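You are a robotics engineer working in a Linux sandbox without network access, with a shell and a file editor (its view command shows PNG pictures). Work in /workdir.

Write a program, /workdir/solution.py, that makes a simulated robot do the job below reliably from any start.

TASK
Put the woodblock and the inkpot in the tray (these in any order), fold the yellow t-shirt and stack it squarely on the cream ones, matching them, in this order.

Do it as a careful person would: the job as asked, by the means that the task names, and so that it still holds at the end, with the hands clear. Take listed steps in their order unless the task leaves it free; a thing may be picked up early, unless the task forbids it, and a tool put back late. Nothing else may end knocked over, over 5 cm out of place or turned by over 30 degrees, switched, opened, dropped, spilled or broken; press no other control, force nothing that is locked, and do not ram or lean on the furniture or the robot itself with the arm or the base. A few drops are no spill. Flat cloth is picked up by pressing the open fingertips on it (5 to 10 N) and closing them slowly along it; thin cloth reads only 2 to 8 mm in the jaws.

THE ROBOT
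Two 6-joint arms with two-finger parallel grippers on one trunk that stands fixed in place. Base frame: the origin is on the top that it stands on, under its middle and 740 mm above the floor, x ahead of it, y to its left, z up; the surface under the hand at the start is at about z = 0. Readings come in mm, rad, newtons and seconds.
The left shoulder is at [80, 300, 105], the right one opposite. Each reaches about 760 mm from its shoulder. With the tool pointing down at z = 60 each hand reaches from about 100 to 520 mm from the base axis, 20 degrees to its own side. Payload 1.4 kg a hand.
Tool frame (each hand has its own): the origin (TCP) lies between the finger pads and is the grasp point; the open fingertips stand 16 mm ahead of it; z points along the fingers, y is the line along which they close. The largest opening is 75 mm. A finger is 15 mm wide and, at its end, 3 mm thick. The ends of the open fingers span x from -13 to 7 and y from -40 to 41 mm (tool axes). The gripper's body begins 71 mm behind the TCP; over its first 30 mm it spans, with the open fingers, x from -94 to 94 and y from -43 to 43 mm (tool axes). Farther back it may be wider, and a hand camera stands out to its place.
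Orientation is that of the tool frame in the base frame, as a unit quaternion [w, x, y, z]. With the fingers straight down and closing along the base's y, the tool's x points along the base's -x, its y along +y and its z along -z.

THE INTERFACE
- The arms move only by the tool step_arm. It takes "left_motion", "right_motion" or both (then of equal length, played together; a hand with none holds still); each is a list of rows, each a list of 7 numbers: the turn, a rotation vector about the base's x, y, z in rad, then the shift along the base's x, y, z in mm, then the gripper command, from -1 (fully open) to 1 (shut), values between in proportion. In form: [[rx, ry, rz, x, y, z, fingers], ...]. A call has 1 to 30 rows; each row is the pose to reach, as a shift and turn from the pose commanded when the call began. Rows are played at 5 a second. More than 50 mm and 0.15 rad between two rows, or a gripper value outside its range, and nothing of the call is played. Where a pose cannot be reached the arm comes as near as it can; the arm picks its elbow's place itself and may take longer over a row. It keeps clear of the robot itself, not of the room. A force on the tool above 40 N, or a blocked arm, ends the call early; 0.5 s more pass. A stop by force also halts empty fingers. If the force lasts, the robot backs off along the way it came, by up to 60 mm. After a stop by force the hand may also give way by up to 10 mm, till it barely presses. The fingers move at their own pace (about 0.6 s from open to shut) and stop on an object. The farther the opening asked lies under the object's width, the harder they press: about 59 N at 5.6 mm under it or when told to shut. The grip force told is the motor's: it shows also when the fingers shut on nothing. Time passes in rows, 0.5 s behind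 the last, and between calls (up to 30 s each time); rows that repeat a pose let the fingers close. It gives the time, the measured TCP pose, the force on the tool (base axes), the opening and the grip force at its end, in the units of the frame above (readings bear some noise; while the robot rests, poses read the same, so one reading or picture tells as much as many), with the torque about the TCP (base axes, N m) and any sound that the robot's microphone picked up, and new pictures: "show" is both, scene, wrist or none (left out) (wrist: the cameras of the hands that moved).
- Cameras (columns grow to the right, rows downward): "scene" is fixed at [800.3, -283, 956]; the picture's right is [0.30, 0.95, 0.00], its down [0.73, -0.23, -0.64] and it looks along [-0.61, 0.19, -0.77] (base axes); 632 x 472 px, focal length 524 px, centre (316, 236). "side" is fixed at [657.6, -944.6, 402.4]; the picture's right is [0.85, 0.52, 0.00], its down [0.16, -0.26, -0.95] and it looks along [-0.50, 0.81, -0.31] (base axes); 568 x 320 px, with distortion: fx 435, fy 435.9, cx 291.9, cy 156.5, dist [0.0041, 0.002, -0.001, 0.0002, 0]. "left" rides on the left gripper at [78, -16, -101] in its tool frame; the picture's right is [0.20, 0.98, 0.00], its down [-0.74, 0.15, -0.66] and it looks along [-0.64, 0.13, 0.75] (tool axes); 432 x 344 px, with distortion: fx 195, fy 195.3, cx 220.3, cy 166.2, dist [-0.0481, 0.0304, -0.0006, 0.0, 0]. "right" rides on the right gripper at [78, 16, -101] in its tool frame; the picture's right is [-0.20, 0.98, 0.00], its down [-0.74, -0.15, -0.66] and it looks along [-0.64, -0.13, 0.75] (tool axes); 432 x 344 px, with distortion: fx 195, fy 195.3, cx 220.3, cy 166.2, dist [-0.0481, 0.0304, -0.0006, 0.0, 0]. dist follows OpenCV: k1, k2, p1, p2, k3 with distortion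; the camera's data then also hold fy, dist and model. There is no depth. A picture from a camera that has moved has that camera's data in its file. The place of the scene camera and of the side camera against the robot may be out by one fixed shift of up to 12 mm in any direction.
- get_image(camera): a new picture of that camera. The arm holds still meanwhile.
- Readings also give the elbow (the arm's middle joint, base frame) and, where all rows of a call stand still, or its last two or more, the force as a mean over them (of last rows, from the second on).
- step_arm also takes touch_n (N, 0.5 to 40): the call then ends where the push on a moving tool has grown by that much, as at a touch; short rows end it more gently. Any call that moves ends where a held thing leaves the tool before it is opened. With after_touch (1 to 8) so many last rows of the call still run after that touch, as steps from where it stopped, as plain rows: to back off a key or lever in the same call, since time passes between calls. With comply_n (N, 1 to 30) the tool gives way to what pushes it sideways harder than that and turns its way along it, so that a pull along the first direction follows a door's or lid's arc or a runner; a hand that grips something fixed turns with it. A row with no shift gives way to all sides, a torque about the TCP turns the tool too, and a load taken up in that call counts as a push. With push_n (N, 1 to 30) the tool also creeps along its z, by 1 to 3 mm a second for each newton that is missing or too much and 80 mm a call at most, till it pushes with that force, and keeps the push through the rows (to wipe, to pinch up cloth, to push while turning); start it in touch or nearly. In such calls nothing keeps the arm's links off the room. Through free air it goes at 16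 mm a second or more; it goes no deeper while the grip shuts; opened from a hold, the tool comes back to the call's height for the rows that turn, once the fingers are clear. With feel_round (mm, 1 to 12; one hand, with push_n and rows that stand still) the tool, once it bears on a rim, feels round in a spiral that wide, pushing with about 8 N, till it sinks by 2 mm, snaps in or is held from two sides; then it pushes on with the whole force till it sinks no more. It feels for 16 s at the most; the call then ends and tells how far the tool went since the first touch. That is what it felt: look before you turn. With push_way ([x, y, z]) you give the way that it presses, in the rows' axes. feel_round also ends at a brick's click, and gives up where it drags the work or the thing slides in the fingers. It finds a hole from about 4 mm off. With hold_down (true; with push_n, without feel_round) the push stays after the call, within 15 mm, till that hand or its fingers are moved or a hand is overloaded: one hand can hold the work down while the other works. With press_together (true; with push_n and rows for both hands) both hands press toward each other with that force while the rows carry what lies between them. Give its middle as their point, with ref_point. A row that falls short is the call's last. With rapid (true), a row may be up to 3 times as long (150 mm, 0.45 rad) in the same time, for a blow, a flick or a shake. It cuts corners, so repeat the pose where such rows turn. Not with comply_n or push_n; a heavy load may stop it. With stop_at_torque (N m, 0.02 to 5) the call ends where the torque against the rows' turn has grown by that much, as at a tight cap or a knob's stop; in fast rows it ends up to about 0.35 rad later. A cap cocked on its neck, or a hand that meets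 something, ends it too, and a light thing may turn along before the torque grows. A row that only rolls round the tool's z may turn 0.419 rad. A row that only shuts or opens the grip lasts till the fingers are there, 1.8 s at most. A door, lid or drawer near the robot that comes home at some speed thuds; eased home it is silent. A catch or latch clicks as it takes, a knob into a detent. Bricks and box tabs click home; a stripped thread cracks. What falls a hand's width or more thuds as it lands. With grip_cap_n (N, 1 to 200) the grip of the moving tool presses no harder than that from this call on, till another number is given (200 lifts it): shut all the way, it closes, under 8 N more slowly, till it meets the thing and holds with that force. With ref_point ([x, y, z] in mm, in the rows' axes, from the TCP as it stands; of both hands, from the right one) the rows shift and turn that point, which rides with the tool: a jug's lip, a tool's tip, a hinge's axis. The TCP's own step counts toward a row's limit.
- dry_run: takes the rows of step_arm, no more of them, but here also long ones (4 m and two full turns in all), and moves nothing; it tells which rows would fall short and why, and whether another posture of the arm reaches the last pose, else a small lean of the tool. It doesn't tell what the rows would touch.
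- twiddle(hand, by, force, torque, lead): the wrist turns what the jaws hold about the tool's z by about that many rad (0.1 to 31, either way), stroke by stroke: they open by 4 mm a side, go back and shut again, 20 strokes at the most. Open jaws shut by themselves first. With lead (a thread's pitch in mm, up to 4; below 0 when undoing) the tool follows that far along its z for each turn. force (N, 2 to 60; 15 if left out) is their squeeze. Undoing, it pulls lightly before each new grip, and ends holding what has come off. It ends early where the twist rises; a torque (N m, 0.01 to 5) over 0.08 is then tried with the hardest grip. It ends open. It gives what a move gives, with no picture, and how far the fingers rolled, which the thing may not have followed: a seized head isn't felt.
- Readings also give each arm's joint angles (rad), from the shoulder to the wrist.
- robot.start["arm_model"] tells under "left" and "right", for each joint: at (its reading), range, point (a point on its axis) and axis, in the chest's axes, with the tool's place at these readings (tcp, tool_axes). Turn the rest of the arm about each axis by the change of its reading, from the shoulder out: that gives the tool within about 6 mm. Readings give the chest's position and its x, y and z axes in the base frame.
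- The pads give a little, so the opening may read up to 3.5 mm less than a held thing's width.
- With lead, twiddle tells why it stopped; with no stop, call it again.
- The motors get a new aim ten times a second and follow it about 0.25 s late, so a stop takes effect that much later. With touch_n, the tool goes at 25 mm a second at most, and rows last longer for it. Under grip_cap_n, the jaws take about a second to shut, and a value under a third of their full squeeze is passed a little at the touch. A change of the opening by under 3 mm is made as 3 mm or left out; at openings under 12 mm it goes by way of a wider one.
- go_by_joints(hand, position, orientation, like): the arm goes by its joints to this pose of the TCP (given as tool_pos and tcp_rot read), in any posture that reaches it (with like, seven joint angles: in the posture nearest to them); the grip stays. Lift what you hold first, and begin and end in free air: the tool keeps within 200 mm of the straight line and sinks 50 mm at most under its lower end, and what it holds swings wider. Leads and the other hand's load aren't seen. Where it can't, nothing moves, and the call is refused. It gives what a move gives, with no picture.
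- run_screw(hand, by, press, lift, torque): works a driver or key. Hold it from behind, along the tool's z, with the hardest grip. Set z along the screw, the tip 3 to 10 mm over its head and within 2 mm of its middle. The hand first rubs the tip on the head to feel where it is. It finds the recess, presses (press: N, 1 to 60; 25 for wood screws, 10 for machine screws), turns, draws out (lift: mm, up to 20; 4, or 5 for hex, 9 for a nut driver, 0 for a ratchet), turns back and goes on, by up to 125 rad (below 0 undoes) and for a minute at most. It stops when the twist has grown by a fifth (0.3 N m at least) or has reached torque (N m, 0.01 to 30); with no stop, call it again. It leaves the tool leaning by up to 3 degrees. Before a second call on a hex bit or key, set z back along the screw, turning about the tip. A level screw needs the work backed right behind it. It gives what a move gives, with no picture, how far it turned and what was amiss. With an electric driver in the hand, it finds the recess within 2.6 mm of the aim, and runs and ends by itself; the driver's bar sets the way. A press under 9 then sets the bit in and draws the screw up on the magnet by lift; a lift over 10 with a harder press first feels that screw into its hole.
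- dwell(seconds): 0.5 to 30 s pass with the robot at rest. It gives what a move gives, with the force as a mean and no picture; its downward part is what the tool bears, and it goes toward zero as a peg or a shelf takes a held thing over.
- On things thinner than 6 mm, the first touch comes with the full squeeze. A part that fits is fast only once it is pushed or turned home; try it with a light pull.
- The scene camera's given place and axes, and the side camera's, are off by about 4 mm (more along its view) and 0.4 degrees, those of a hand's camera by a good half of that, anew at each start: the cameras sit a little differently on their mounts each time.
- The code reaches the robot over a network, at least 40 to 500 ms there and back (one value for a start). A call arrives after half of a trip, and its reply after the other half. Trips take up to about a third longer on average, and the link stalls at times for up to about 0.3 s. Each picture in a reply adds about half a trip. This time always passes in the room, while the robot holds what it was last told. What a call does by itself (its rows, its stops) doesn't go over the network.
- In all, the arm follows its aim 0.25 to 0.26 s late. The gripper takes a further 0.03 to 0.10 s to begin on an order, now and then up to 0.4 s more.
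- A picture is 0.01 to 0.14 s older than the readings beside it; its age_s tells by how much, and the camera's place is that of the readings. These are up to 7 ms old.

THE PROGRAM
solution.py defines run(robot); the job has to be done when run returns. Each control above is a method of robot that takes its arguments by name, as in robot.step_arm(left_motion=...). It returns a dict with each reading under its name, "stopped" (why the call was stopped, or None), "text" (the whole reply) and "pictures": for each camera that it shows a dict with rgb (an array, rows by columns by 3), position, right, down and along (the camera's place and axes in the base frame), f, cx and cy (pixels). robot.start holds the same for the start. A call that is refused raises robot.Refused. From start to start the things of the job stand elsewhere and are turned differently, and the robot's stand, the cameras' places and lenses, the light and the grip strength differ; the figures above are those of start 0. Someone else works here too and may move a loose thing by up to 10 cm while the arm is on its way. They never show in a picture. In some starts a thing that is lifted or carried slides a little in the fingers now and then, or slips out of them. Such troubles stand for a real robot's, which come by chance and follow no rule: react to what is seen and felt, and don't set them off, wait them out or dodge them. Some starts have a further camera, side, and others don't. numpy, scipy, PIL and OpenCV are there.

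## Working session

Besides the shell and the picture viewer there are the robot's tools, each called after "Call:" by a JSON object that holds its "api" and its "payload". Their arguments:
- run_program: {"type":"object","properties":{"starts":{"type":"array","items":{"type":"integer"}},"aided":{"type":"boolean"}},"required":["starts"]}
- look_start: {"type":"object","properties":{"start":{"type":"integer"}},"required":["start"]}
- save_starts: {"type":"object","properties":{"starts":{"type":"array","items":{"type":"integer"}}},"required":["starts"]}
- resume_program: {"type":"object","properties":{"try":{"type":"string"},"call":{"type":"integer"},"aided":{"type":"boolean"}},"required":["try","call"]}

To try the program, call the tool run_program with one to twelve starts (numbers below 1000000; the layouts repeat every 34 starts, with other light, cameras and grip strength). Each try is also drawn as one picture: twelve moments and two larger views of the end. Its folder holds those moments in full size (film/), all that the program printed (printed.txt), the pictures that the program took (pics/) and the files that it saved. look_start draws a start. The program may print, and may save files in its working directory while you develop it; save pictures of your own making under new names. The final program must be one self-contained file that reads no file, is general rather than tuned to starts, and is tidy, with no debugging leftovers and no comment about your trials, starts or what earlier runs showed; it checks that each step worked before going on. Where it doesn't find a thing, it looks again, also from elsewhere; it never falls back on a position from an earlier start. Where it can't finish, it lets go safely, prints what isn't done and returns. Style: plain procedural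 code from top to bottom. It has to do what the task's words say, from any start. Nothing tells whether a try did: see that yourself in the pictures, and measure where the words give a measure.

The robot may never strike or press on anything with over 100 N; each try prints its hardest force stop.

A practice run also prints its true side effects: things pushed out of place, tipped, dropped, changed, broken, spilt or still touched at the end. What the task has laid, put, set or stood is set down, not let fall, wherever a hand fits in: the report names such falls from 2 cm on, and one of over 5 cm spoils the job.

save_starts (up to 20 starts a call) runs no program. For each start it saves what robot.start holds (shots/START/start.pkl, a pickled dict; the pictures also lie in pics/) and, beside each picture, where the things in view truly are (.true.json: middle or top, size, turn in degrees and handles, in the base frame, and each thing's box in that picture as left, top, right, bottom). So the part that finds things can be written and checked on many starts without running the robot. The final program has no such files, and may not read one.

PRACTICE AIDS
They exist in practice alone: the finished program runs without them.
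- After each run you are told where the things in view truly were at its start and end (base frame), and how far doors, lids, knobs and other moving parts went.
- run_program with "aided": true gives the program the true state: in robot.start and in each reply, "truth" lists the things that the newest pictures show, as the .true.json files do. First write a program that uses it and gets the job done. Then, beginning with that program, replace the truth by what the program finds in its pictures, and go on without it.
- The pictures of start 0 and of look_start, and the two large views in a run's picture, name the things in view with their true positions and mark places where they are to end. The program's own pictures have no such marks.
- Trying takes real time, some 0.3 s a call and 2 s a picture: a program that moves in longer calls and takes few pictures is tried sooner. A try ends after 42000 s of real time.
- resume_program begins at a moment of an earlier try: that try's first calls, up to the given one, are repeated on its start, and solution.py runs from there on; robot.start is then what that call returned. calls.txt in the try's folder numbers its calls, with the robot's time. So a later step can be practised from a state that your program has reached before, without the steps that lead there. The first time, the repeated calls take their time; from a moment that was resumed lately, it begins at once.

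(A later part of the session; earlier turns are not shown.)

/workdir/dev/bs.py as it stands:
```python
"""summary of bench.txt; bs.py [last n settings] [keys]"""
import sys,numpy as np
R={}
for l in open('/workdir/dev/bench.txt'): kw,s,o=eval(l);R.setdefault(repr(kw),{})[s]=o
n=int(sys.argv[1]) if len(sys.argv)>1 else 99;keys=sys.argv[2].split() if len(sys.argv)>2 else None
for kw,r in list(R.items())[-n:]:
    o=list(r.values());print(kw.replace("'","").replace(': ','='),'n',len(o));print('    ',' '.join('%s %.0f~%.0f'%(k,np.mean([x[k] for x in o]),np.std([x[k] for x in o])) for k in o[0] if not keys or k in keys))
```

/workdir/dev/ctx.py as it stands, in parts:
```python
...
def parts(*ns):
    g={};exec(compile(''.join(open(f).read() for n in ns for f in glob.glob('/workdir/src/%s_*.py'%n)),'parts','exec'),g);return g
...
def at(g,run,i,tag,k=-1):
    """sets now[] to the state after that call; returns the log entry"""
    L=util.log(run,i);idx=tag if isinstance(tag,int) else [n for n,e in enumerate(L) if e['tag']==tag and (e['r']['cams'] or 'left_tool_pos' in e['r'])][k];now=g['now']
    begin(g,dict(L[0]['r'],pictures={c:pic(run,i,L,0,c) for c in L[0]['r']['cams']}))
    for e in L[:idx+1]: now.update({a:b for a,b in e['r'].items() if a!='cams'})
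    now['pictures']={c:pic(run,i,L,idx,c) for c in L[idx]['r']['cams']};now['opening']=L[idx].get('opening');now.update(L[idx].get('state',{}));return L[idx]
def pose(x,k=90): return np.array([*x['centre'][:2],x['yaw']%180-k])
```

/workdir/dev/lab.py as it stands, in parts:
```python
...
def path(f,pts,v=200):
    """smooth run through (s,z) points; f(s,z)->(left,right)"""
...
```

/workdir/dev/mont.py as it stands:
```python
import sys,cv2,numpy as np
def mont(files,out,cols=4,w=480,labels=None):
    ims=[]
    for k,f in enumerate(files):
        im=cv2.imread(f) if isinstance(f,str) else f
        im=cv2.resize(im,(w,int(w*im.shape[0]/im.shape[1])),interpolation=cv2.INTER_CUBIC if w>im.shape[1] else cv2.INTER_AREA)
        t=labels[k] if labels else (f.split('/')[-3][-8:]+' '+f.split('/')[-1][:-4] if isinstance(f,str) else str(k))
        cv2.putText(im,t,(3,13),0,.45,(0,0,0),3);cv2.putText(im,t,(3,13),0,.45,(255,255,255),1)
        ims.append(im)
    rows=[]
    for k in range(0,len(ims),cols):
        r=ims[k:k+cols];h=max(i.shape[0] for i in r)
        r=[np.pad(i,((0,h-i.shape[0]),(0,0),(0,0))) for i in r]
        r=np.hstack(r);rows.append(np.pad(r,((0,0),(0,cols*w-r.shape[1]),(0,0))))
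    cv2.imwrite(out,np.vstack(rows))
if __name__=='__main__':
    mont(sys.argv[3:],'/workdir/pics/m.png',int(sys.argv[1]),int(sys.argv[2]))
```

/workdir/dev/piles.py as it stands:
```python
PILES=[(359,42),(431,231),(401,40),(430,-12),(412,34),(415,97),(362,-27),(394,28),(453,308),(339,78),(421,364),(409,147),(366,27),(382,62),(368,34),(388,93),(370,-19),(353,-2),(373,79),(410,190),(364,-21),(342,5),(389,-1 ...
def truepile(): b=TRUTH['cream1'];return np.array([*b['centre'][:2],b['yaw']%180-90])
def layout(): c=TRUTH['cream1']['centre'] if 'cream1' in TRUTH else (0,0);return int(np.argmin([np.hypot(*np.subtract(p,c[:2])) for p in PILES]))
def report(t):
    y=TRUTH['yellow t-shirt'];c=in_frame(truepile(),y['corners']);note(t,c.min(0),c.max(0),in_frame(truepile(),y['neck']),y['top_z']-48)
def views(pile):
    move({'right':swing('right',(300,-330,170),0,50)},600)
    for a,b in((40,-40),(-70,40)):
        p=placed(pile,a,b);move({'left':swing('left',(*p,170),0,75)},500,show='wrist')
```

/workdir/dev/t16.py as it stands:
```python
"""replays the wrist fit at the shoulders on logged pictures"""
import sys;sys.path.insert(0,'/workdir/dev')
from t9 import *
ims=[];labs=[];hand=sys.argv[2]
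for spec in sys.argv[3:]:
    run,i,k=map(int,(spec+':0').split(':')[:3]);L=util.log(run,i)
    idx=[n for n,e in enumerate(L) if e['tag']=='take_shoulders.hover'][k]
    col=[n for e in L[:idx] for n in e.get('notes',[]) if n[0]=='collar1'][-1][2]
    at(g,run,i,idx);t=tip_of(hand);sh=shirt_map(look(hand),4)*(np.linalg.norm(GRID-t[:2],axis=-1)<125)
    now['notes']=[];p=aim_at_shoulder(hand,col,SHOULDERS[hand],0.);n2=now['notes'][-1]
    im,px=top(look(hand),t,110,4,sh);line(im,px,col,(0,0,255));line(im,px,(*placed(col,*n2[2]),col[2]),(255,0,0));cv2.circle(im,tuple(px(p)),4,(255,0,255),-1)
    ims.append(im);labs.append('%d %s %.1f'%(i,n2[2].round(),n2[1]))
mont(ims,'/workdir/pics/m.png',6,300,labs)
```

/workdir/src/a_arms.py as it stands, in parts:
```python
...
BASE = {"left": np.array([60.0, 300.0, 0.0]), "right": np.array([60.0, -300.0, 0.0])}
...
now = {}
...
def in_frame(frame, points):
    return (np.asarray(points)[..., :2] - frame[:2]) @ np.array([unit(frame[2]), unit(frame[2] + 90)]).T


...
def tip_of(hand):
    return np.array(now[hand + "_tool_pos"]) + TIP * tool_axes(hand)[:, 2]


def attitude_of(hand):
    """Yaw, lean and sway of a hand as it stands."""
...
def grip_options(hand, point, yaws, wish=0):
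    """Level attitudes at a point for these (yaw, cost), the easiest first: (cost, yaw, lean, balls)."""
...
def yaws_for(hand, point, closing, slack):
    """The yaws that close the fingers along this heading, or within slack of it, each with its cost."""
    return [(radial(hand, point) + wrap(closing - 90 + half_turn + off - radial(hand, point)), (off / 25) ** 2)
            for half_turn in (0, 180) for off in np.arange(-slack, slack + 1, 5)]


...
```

View /workdir/pics/m.png

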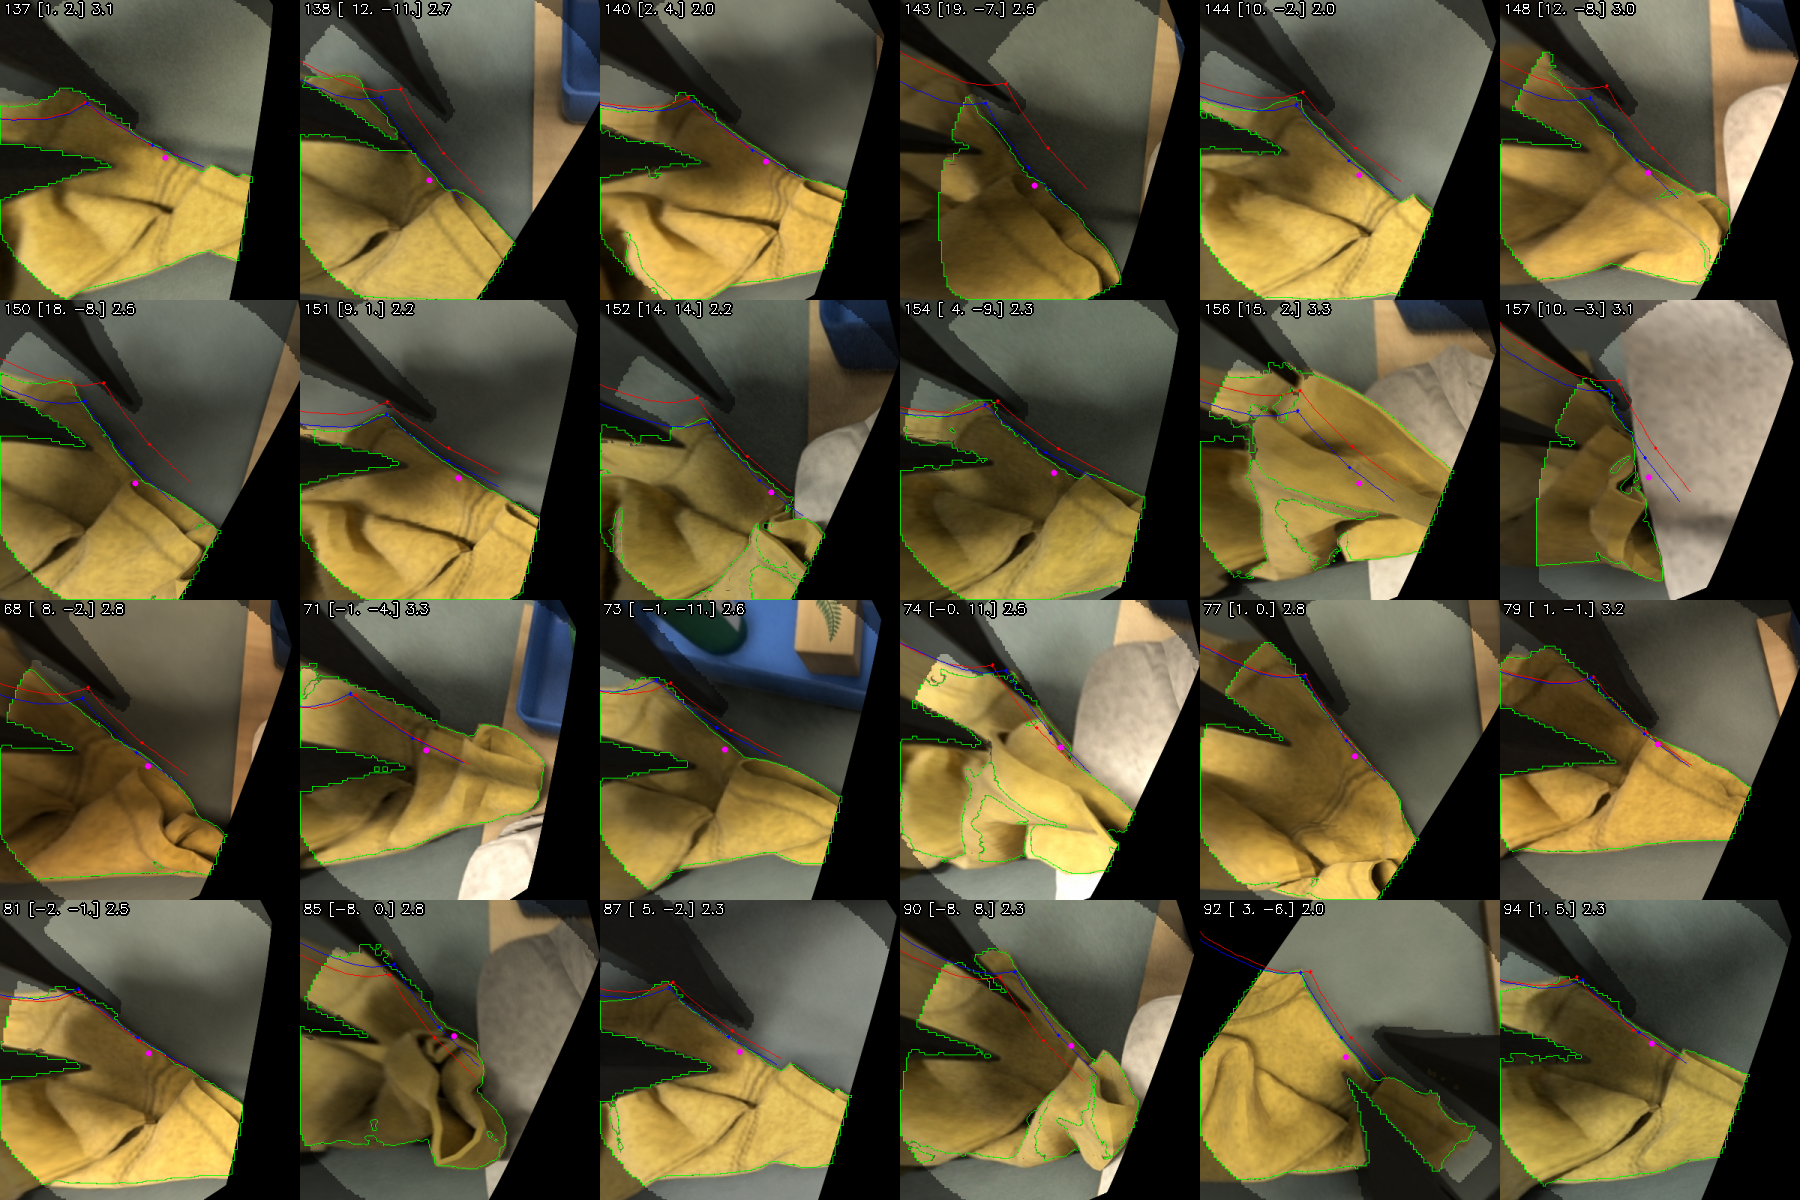

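```bash
cd /workdir && cat > /tmp/q1.py <<'EOF'
import sys;sys.path.insert(0,'/workdir/dev')
from ctx import *
g=parts('a','b','c','e');globals().update({k:v for k,v in g.items() if k[0]!='_'})
np.set_printoptions(precision=0,suppress=True,linewidth=200,legacy='1.25')
exec(open('/workdir/dev/piles.py').read().split('\n')[0])
for run,ids in((10,[137,138,140,143,144,148,150,151,152,154,156,157]),(8,[68,71,73,74,77,79,81,85,87,90,92,94])):
  for i in ids:
    L=util.log(run,i);idx=[n for n,e in enumerate(L) if e['tag']=='take_shoulders.hover'][0]
    col=[n for e in L[:idx] for n in e.get('notes',[]) if n[0]=='collar1'][-1][2]
    c=[n for n,e in enumerate(L) if e['tag']=='drag_out.pinch'][-1];at(g,run,i,c);cuff=tip_of('right')[:2]
    c=[n for n,e in enumerate(L) if e['tag']=='drag_out.carry'][-1];at(g,run,i,c);goal=tip_of('right')
    at(g,run,i,idx+1)
    print(i,i%34,'pile',PILES[i%34],'cuff',cuff,'goal',goal,'collar',col,'L',tip_of('left')[:2],'r %.0f'%np.linalg.norm(tip_of('left')[:2]-BASE['left'][:2]),np.array(attitude_of('left'))[:2],'R',tip_of('right')[:2],np.array(attitude_of('right'))[:2])
for y in(-170,-200,-230,-260):
  for x in(220,260):
    p=np.array([x,y]);o=grip_options('left',(x,y,0),yaws_for('left',p,-37,25))[0];print(x,y,np.round(o[:3],1))
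EOF
python3 /tmp/q1.py
```

```text
137 1 pile (431, 231) cuff [ 306. -223.] goal [317.  88.   7.] collar [ 224. -115.   -1.] L [257. -23.] r 378 [-111.   10.] R [ 255. -219.] [-61.  -5.]
138 2 pile (401, 40) cuff [ 169. -473.] goal [342. -72.  57.] collar [ 195. -227.  -24.] L [ 247. -144.] r 481 [-135.   20.] R [ 187. -341.] [-79. -20.]
140 4 pile (412, 34) cuff [ 257. -522.] goal [316. -75.  55.] collar [ 188. -260.   -8.] L [ 235. -159.] r 491 [-118.   20.] R [ 205. -351.] [-73.  -5.]
143 7 pile (394, 28) cuff [ 149. -437.] goal [347. -80.  59.] collar [ 216. -253.  -25.] L [ 313. -191.] r 552 [-120.   30.] R [ 196. -376.] [-85.  -0.]
144 8 pile (453, 308) cuff [251. -87.] goal [325. 150.  10.] collar [181. -48. -15.] L [250.  41.] r 321 [-124.   20.] R [ 171. -140.] [95. 10.]
148 12 pile (366, 27) cuff [ 191. -434.] goal [336. -76.  58.] collar [ 204. -239.  -22.] L [ 281. -176.] r 525 [-127.   25.] R [ 198. -339.] [-81.  -5.]
150 14 pile (368, 34) cuff [ 165. -430.] goal [343. -74.  54.] collar [ 198. -224.  -22.] L [ 269. -170.] r 515 [-132.   20.] R [ 203. -333.] [-77. -15.]
151 15 pile (388, 93) cuff [ 275. -398.] goal [317. -70.  55.] collar [ 201. -269.   -5.] L [ 256. -173.] r 512 [-115.   20.] R [ 234. -373.] [-65.  -0.]
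152 16 pile (370, -19) cuff [ 198. -566.] goal [336. -74.  54.] collar [ 199. -243.  -18.] L [ 283. -144.] r 497 [-128.   25.] R [ 212. -352.] [-77.  -5.]
154 18 pile (373, 79) cuff [ 282. -411.] goal [318. -74.  58.] collar [ 208. -273.   -6.] L [ 259. -184.] r 523 [-116.   25.] R [ 236. -374.] [-66.  -0.]
156 20 pile (364, -21) cuff [ 208. -540.] goal [334. -73.  55.] collar [ 208. -245.  -16.] L [ 255. -132.] r 474 [-126.   26.] R [ 203. -335.] [-76.  -0.]
157 21 pile (342, 5) cuff [ 110. -474.] goal [364. -78.  57.] collar [ 239. -218.  -30.] L [ 328. -161.] r 533 [-125.   30.] R [ 210. -315.] [-90.  -5.]
68 0 pile (359, 42) cuff [ 249. -448.] goal [322. -75.  56.] collar [ 194. -258.  -14.] L [ 264. -164.] r 507 [-124.   25.] R [ 196. -374.] [-79.  -0.]
71 3 pile (430, -12) cuff [ 342. -409.] goal [313. -77.  56.] collar [ 226. -275.   -4.] L [ 273. -156.] r 504 [-113.   20.] R [ 243. -399.] [-64.  -0.]
73 5 pile (415, 97) cuff [ 259. -367.] goal [318. -58.   8.] collar [ 212. -253.   -6.] L [ 283. -145.] r 497 [-117.   20.] R [ 234. -378.] [-66.  -0.]
74 6 pile (362, -27) cuff [ 182. -497.] goal [340. -70.  55.] collar [ 199. -240.  -23.] L [ 288. -145.] r 500 [-128.   25.] R [ 191. -365.] [-83.  -6.]
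77 9 pile (339, 78) cuff [ 171. -411.] goal [339. -68.  56.] collar [ 181. -234.  -25.] L [ 267. -149.] r 495 [-135.   25.] R [ 172. -352.] [-85. -20.]
79 11 pile (409, 147) cuff [ 235. -308.] goal [328.  -9.  60.] collar [ 211. -198.  -15.] L [ 278. -101.] r 457 [-124.    5.] R [ 212. -314.] [-85.  -5.]
81 13 pile (382, 62) cuff [ 308. -392.] goal [318. -77.  57.] collar [ 210. -279.   -8.] L [ 264. -175.] r 517 [-113.   25.] R [ 230. -392.] [-68.   0.]
85 17 pile (353, -2) cuff [ 188. -486.] goal [335. -74.  54.] collar [ 209. -243.  -23.] L [ 288. -134.] r 490 [-128.   26.] R [ 196. -367.] [-83.  -0.]
87 19 pile (410, 190) cuff [ 268. -270.] goal [319.  36.  10.] collar [ 207. -176.   -8.] L [271. -71.] r 427 [-118.    0.] R [ 240. -298.] [-68.  -0.]
90 22 pile (389, -15) cuff [ 179. -445.] goal [337. -73.  58.] collar [ 208. -242.  -24.] L [ 280. -143.] r 495 [-124.   26.] R [ 180. -358.] [-84.  -5.]
92 24 pile (404, 100) cuff [ 175. -418.] goal [342. -56.  11.] collar [ 204. -213.  -26.] L [ 294. -140.] r 498 [ 44. -10.] R [ 189. -332.] [-82. -20.]
94 26 pile (387, 58) cuff [ 259. -428.] goal [319. -74.  57.] collar [ 184. -264.  -11.] L [ 249. -153.] r 491 [-122.   20.] R [ 203. -389.] [-77.  -5.]
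220 -170 [   0. -122.   20.]
260 -170 [   0. -122.   25.]
220 -200 [   1. -117.   25.]
260 -200 [   1. -117.   30.]
220 -230 [   1. -112.   30.]
260 -230 [   2. -112.   35.]
220 -260 [   2. -107.   35.]
260 -260 [   3. -107.   40.]
```

```bash
cd /workdir && python3 dev/t16.py 0 right 10:137 10:138 10:140 10:143 10:144 10:148 10:150 10:151 10:152 10:154 10:156 10:157 8:68 8:71 8:73 8:74 8:77 8:79 8:81 8:85 8:87 8:90 8:92 8:94
```

```text
(no output)
```

View /workdir/pics/m.png

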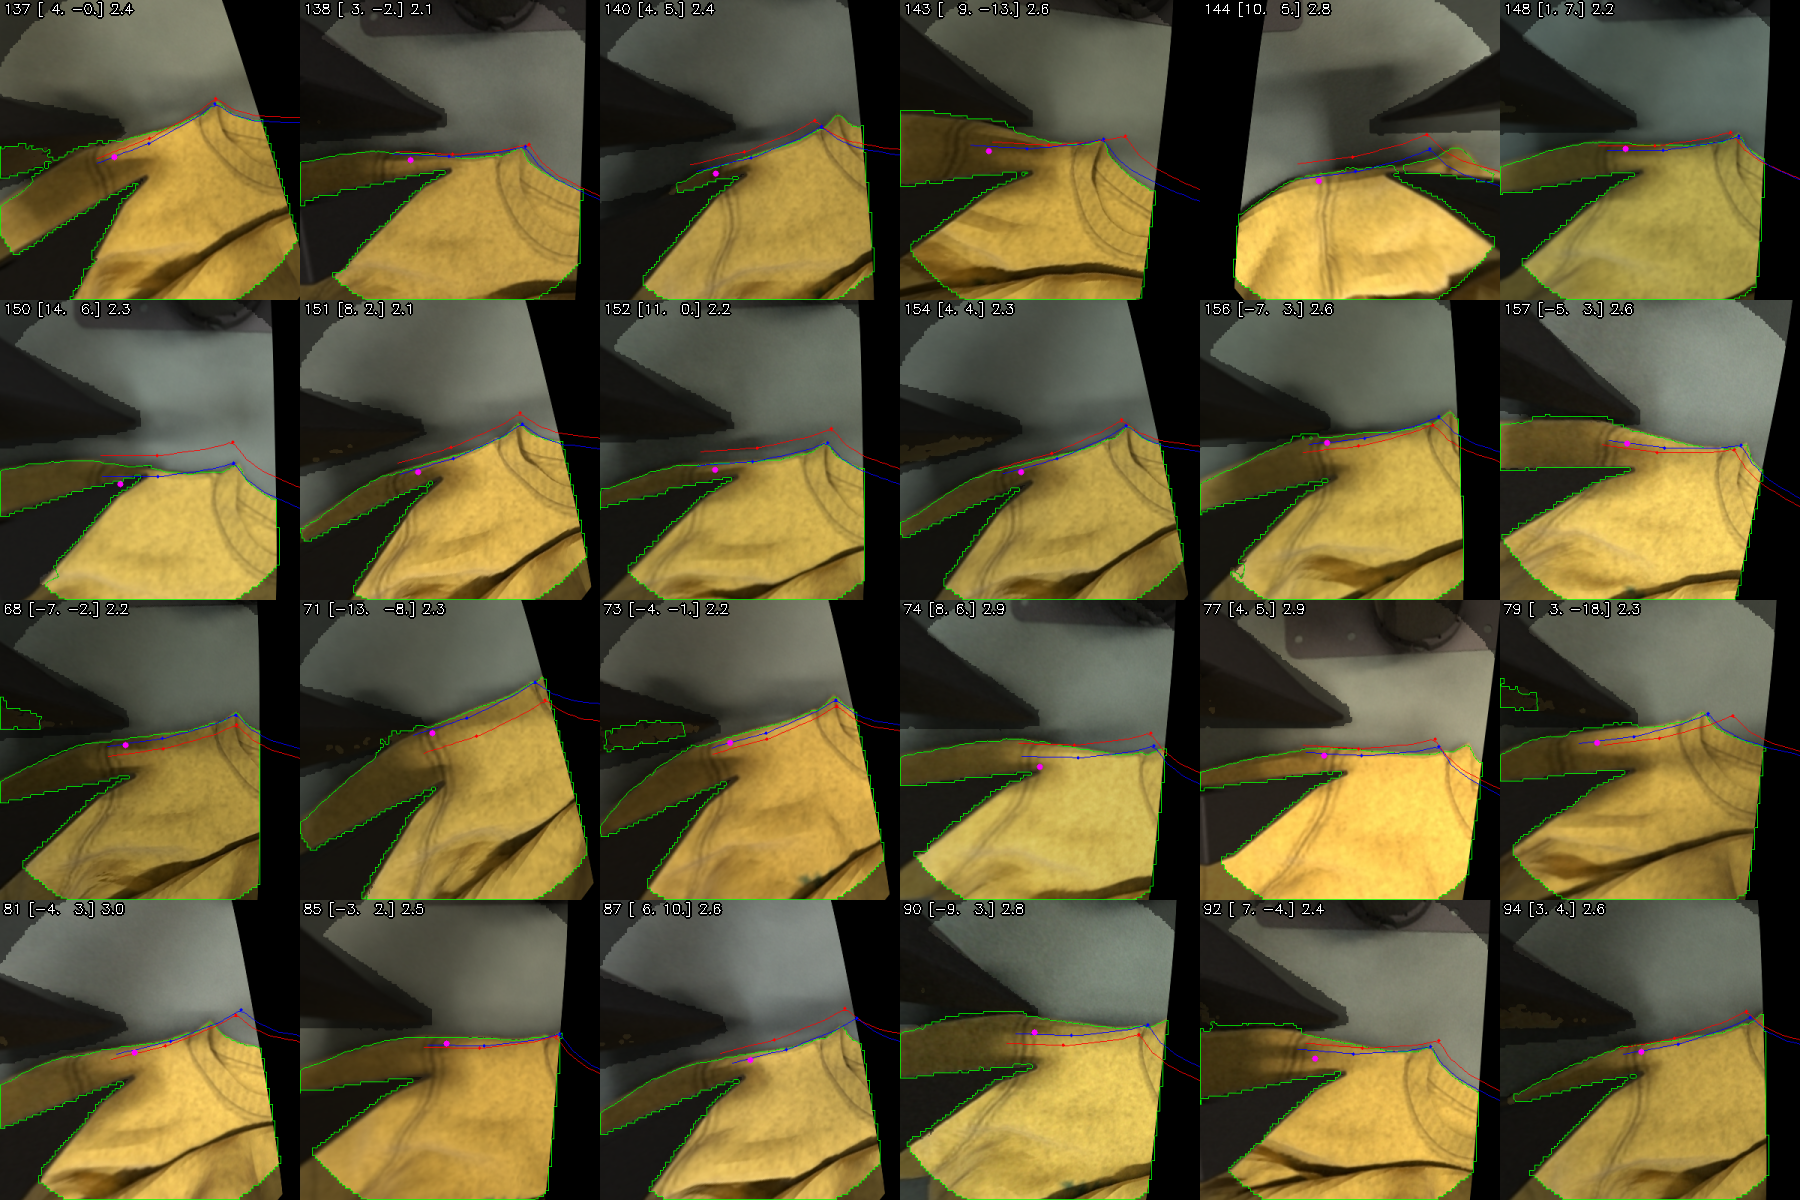

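```bash
cd /workdir && cat > /tmp/q2.py <<'EOF'
import sys;sys.path.insert(0,'/workdir/dev')
from ctx import *
g=parts('a','b','c','e');globals().update({k:v for k,v in g.items() if k[0]!='_'})
np.set_printoptions(precision=0,suppress=True,linewidth=200,legacy='1.25')
for run,ids in((10,[137,138,140,143,144,148,150,151,152,154,156,157]),):
  for i in ids:
    L=util.log(run,i);N=[n for e in L for n in e.get('notes',[])]
    t=[n for n in N if n[0]=='target'][0];c=[x for e in L for x in e['r'].get('truth') or [] if x['name'].startswith('folded') and x['centre'][2]>30][0];P=pose(c)
    out=[]
    for n,e in enumerate(L):
        if e['tag']=='take_side.pinch' and 'push_n' in e['args']:
            h='left' if 'left_motion' in e['args'] else 'right';at(g,run,i,n-1);a=in_frame(P,tip_of(h));za=tip_of(h)[2];at(g,run,i,n)
            out.append('%s %s->%s z%.0f w%.1f'%(h[0],a,in_frame(P,tip_of(h)),tip_of(h)[2],now[h+'_grip_width']))
    print(i,'side',t[3],'z',t[2],'tgt',in_frame(P,t[1]),'|'.join(out[:3]))
EOF
python3 /tmp/q2.py; python3 dev/bs.py 14 "f_r f_m f_l h_r h_m h_l hw htop near far top med"
```

```text
137 side 1 z 0.0 tgt [ -90. -356.] l [  50. -205.]->[  53. -209.] z6 w7.1|r [ -40. -234.]->[ -39. -237.] z8 w8.0
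138 side 1 z 48.0 tgt [-120.  -52.] 
140 side 1 z 48.0 tgt [-112.  -61.] l [72. 46.]->[77. 35.] z52 w6.2|r [-40.  37.]->[-36.  34.] z51 w3.6|r [-23.  39.]->[-22.  38.] z52 w3.6
143 side 1 z 48.0 tgt [-131.  -44.] l [54. 45.]->[55. 50.] z62 w13.9|l [45. 46.]->[46. 45.] z55 w8.1|r [-51.  66.]->[-49.  69.] z66 w8.1
144 side -1 z 0.0 tgt [-218. -299.] l [ -44. -392.]->[ -39. -392.] z8 w6.7|r [-138. -393.]->[-132. -380.] z8 w7.7
148 side 1 z 48.0 tgt [-121.  -48.] l [57. 46.]->[59. 32.] z56 w7.1|r [-42.  47.]->[-38.  41.] z54 w7.1
150 side 1 z 48.0 tgt [-98. -60.] l [48. 51.]->[48. 35.] z61 w13.3|l [39. 52.]->[42. 42.] z54 w8.8|r [-43.  44.]->[-40.  40.] z53 w4.4
151 side -1 z 48.0 tgt [-128.   38.] l [ 55. -51.]->[ 59. -55.] z52 w7.5|r [-46. -45.]->[-40. -31.] z56 w8.2
152 side 1 z 48.0 tgt [-98. -46.] l [67. 53.]->[73. 41.] z51 w8.8|r [-45.  54.]->[-43.  55.] z55 w8.6
154 side -1 z 48.0 tgt [-130.   43.] l [ 58. -52.]->[ 57. -46.] z55 w8.8|r [-55. -49.]->[-48. -35.] z53 w6.9|l [ 79. -51.]->[ 83. -50.] z55 w5.6
156 side 1 z 48.0 tgt [-117.  -42.] 
157 side 1 z 48.0 tgt [-127.  -58.] l [68. 39.]->[70. 31.] z54 w6.6|r [-49.  39.]->[-48.  32.] z55 w8.6
{only=1} n 8
     f_r 231~11 f_m 230~4 f_l 222~6 h_r 79~16 h_m 66~6 h_l 60~8 hw 269~15 htop 30~7
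{only=1, vl=116, vr=116} n 8
     f_r 231~3 f_m 231~2 f_l 226~5 h_r 68~10 h_m 61~4 h_l 61~6 hw 279~11 htop 31~9
{only=1, vl=114, vr=128} n 8
     f_r 230~3 f_m 231~3 f_l 224~7 h_r 73~13 h_m 63~3 h_l 60~4 hw 278~8 htop 33~12
{only=1, vl=114, vr=128, sh=25} n 8
     f_r 228~2 f_m 230~3 f_l 228~5 h_r 64~6 h_m 59~4 h_l 60~5 hw 268~9 htop 20~2
{only=1, vl=114, vr=128, sh=25, late=20} n 8
     f_r 223~3 f_m 225~3 f_l 226~3 h_r 56~9 h_m 52~5 h_l 55~7 hw 267~10 htop 23~7
{only=1, vl=114, vr=128, sh=25, late=20, sway=85} n 8
     f_r 223~3 f_m 226~3 f_l 226~4 h_r 53~4 h_m 51~4 h_l 54~6 hw 268~8 htop 21~4
{only=1, vl=114, vr=128, sh=25, late=20, sway=45} n 8
     f_r 223~2 f_m 225~2 f_l 226~3 h_r 50~4 h_m 50~3 h_l 56~6 hw 269~11 htop 20~2
{only=1, vl=114, vr=128, sh=25, late=20, taut=10} n 8
     f_r 223~4 f_m 226~3 f_l 228~2 h_r 64~12 h_m 60~5 h_l 58~6 hw 262~12 htop 24~6
```

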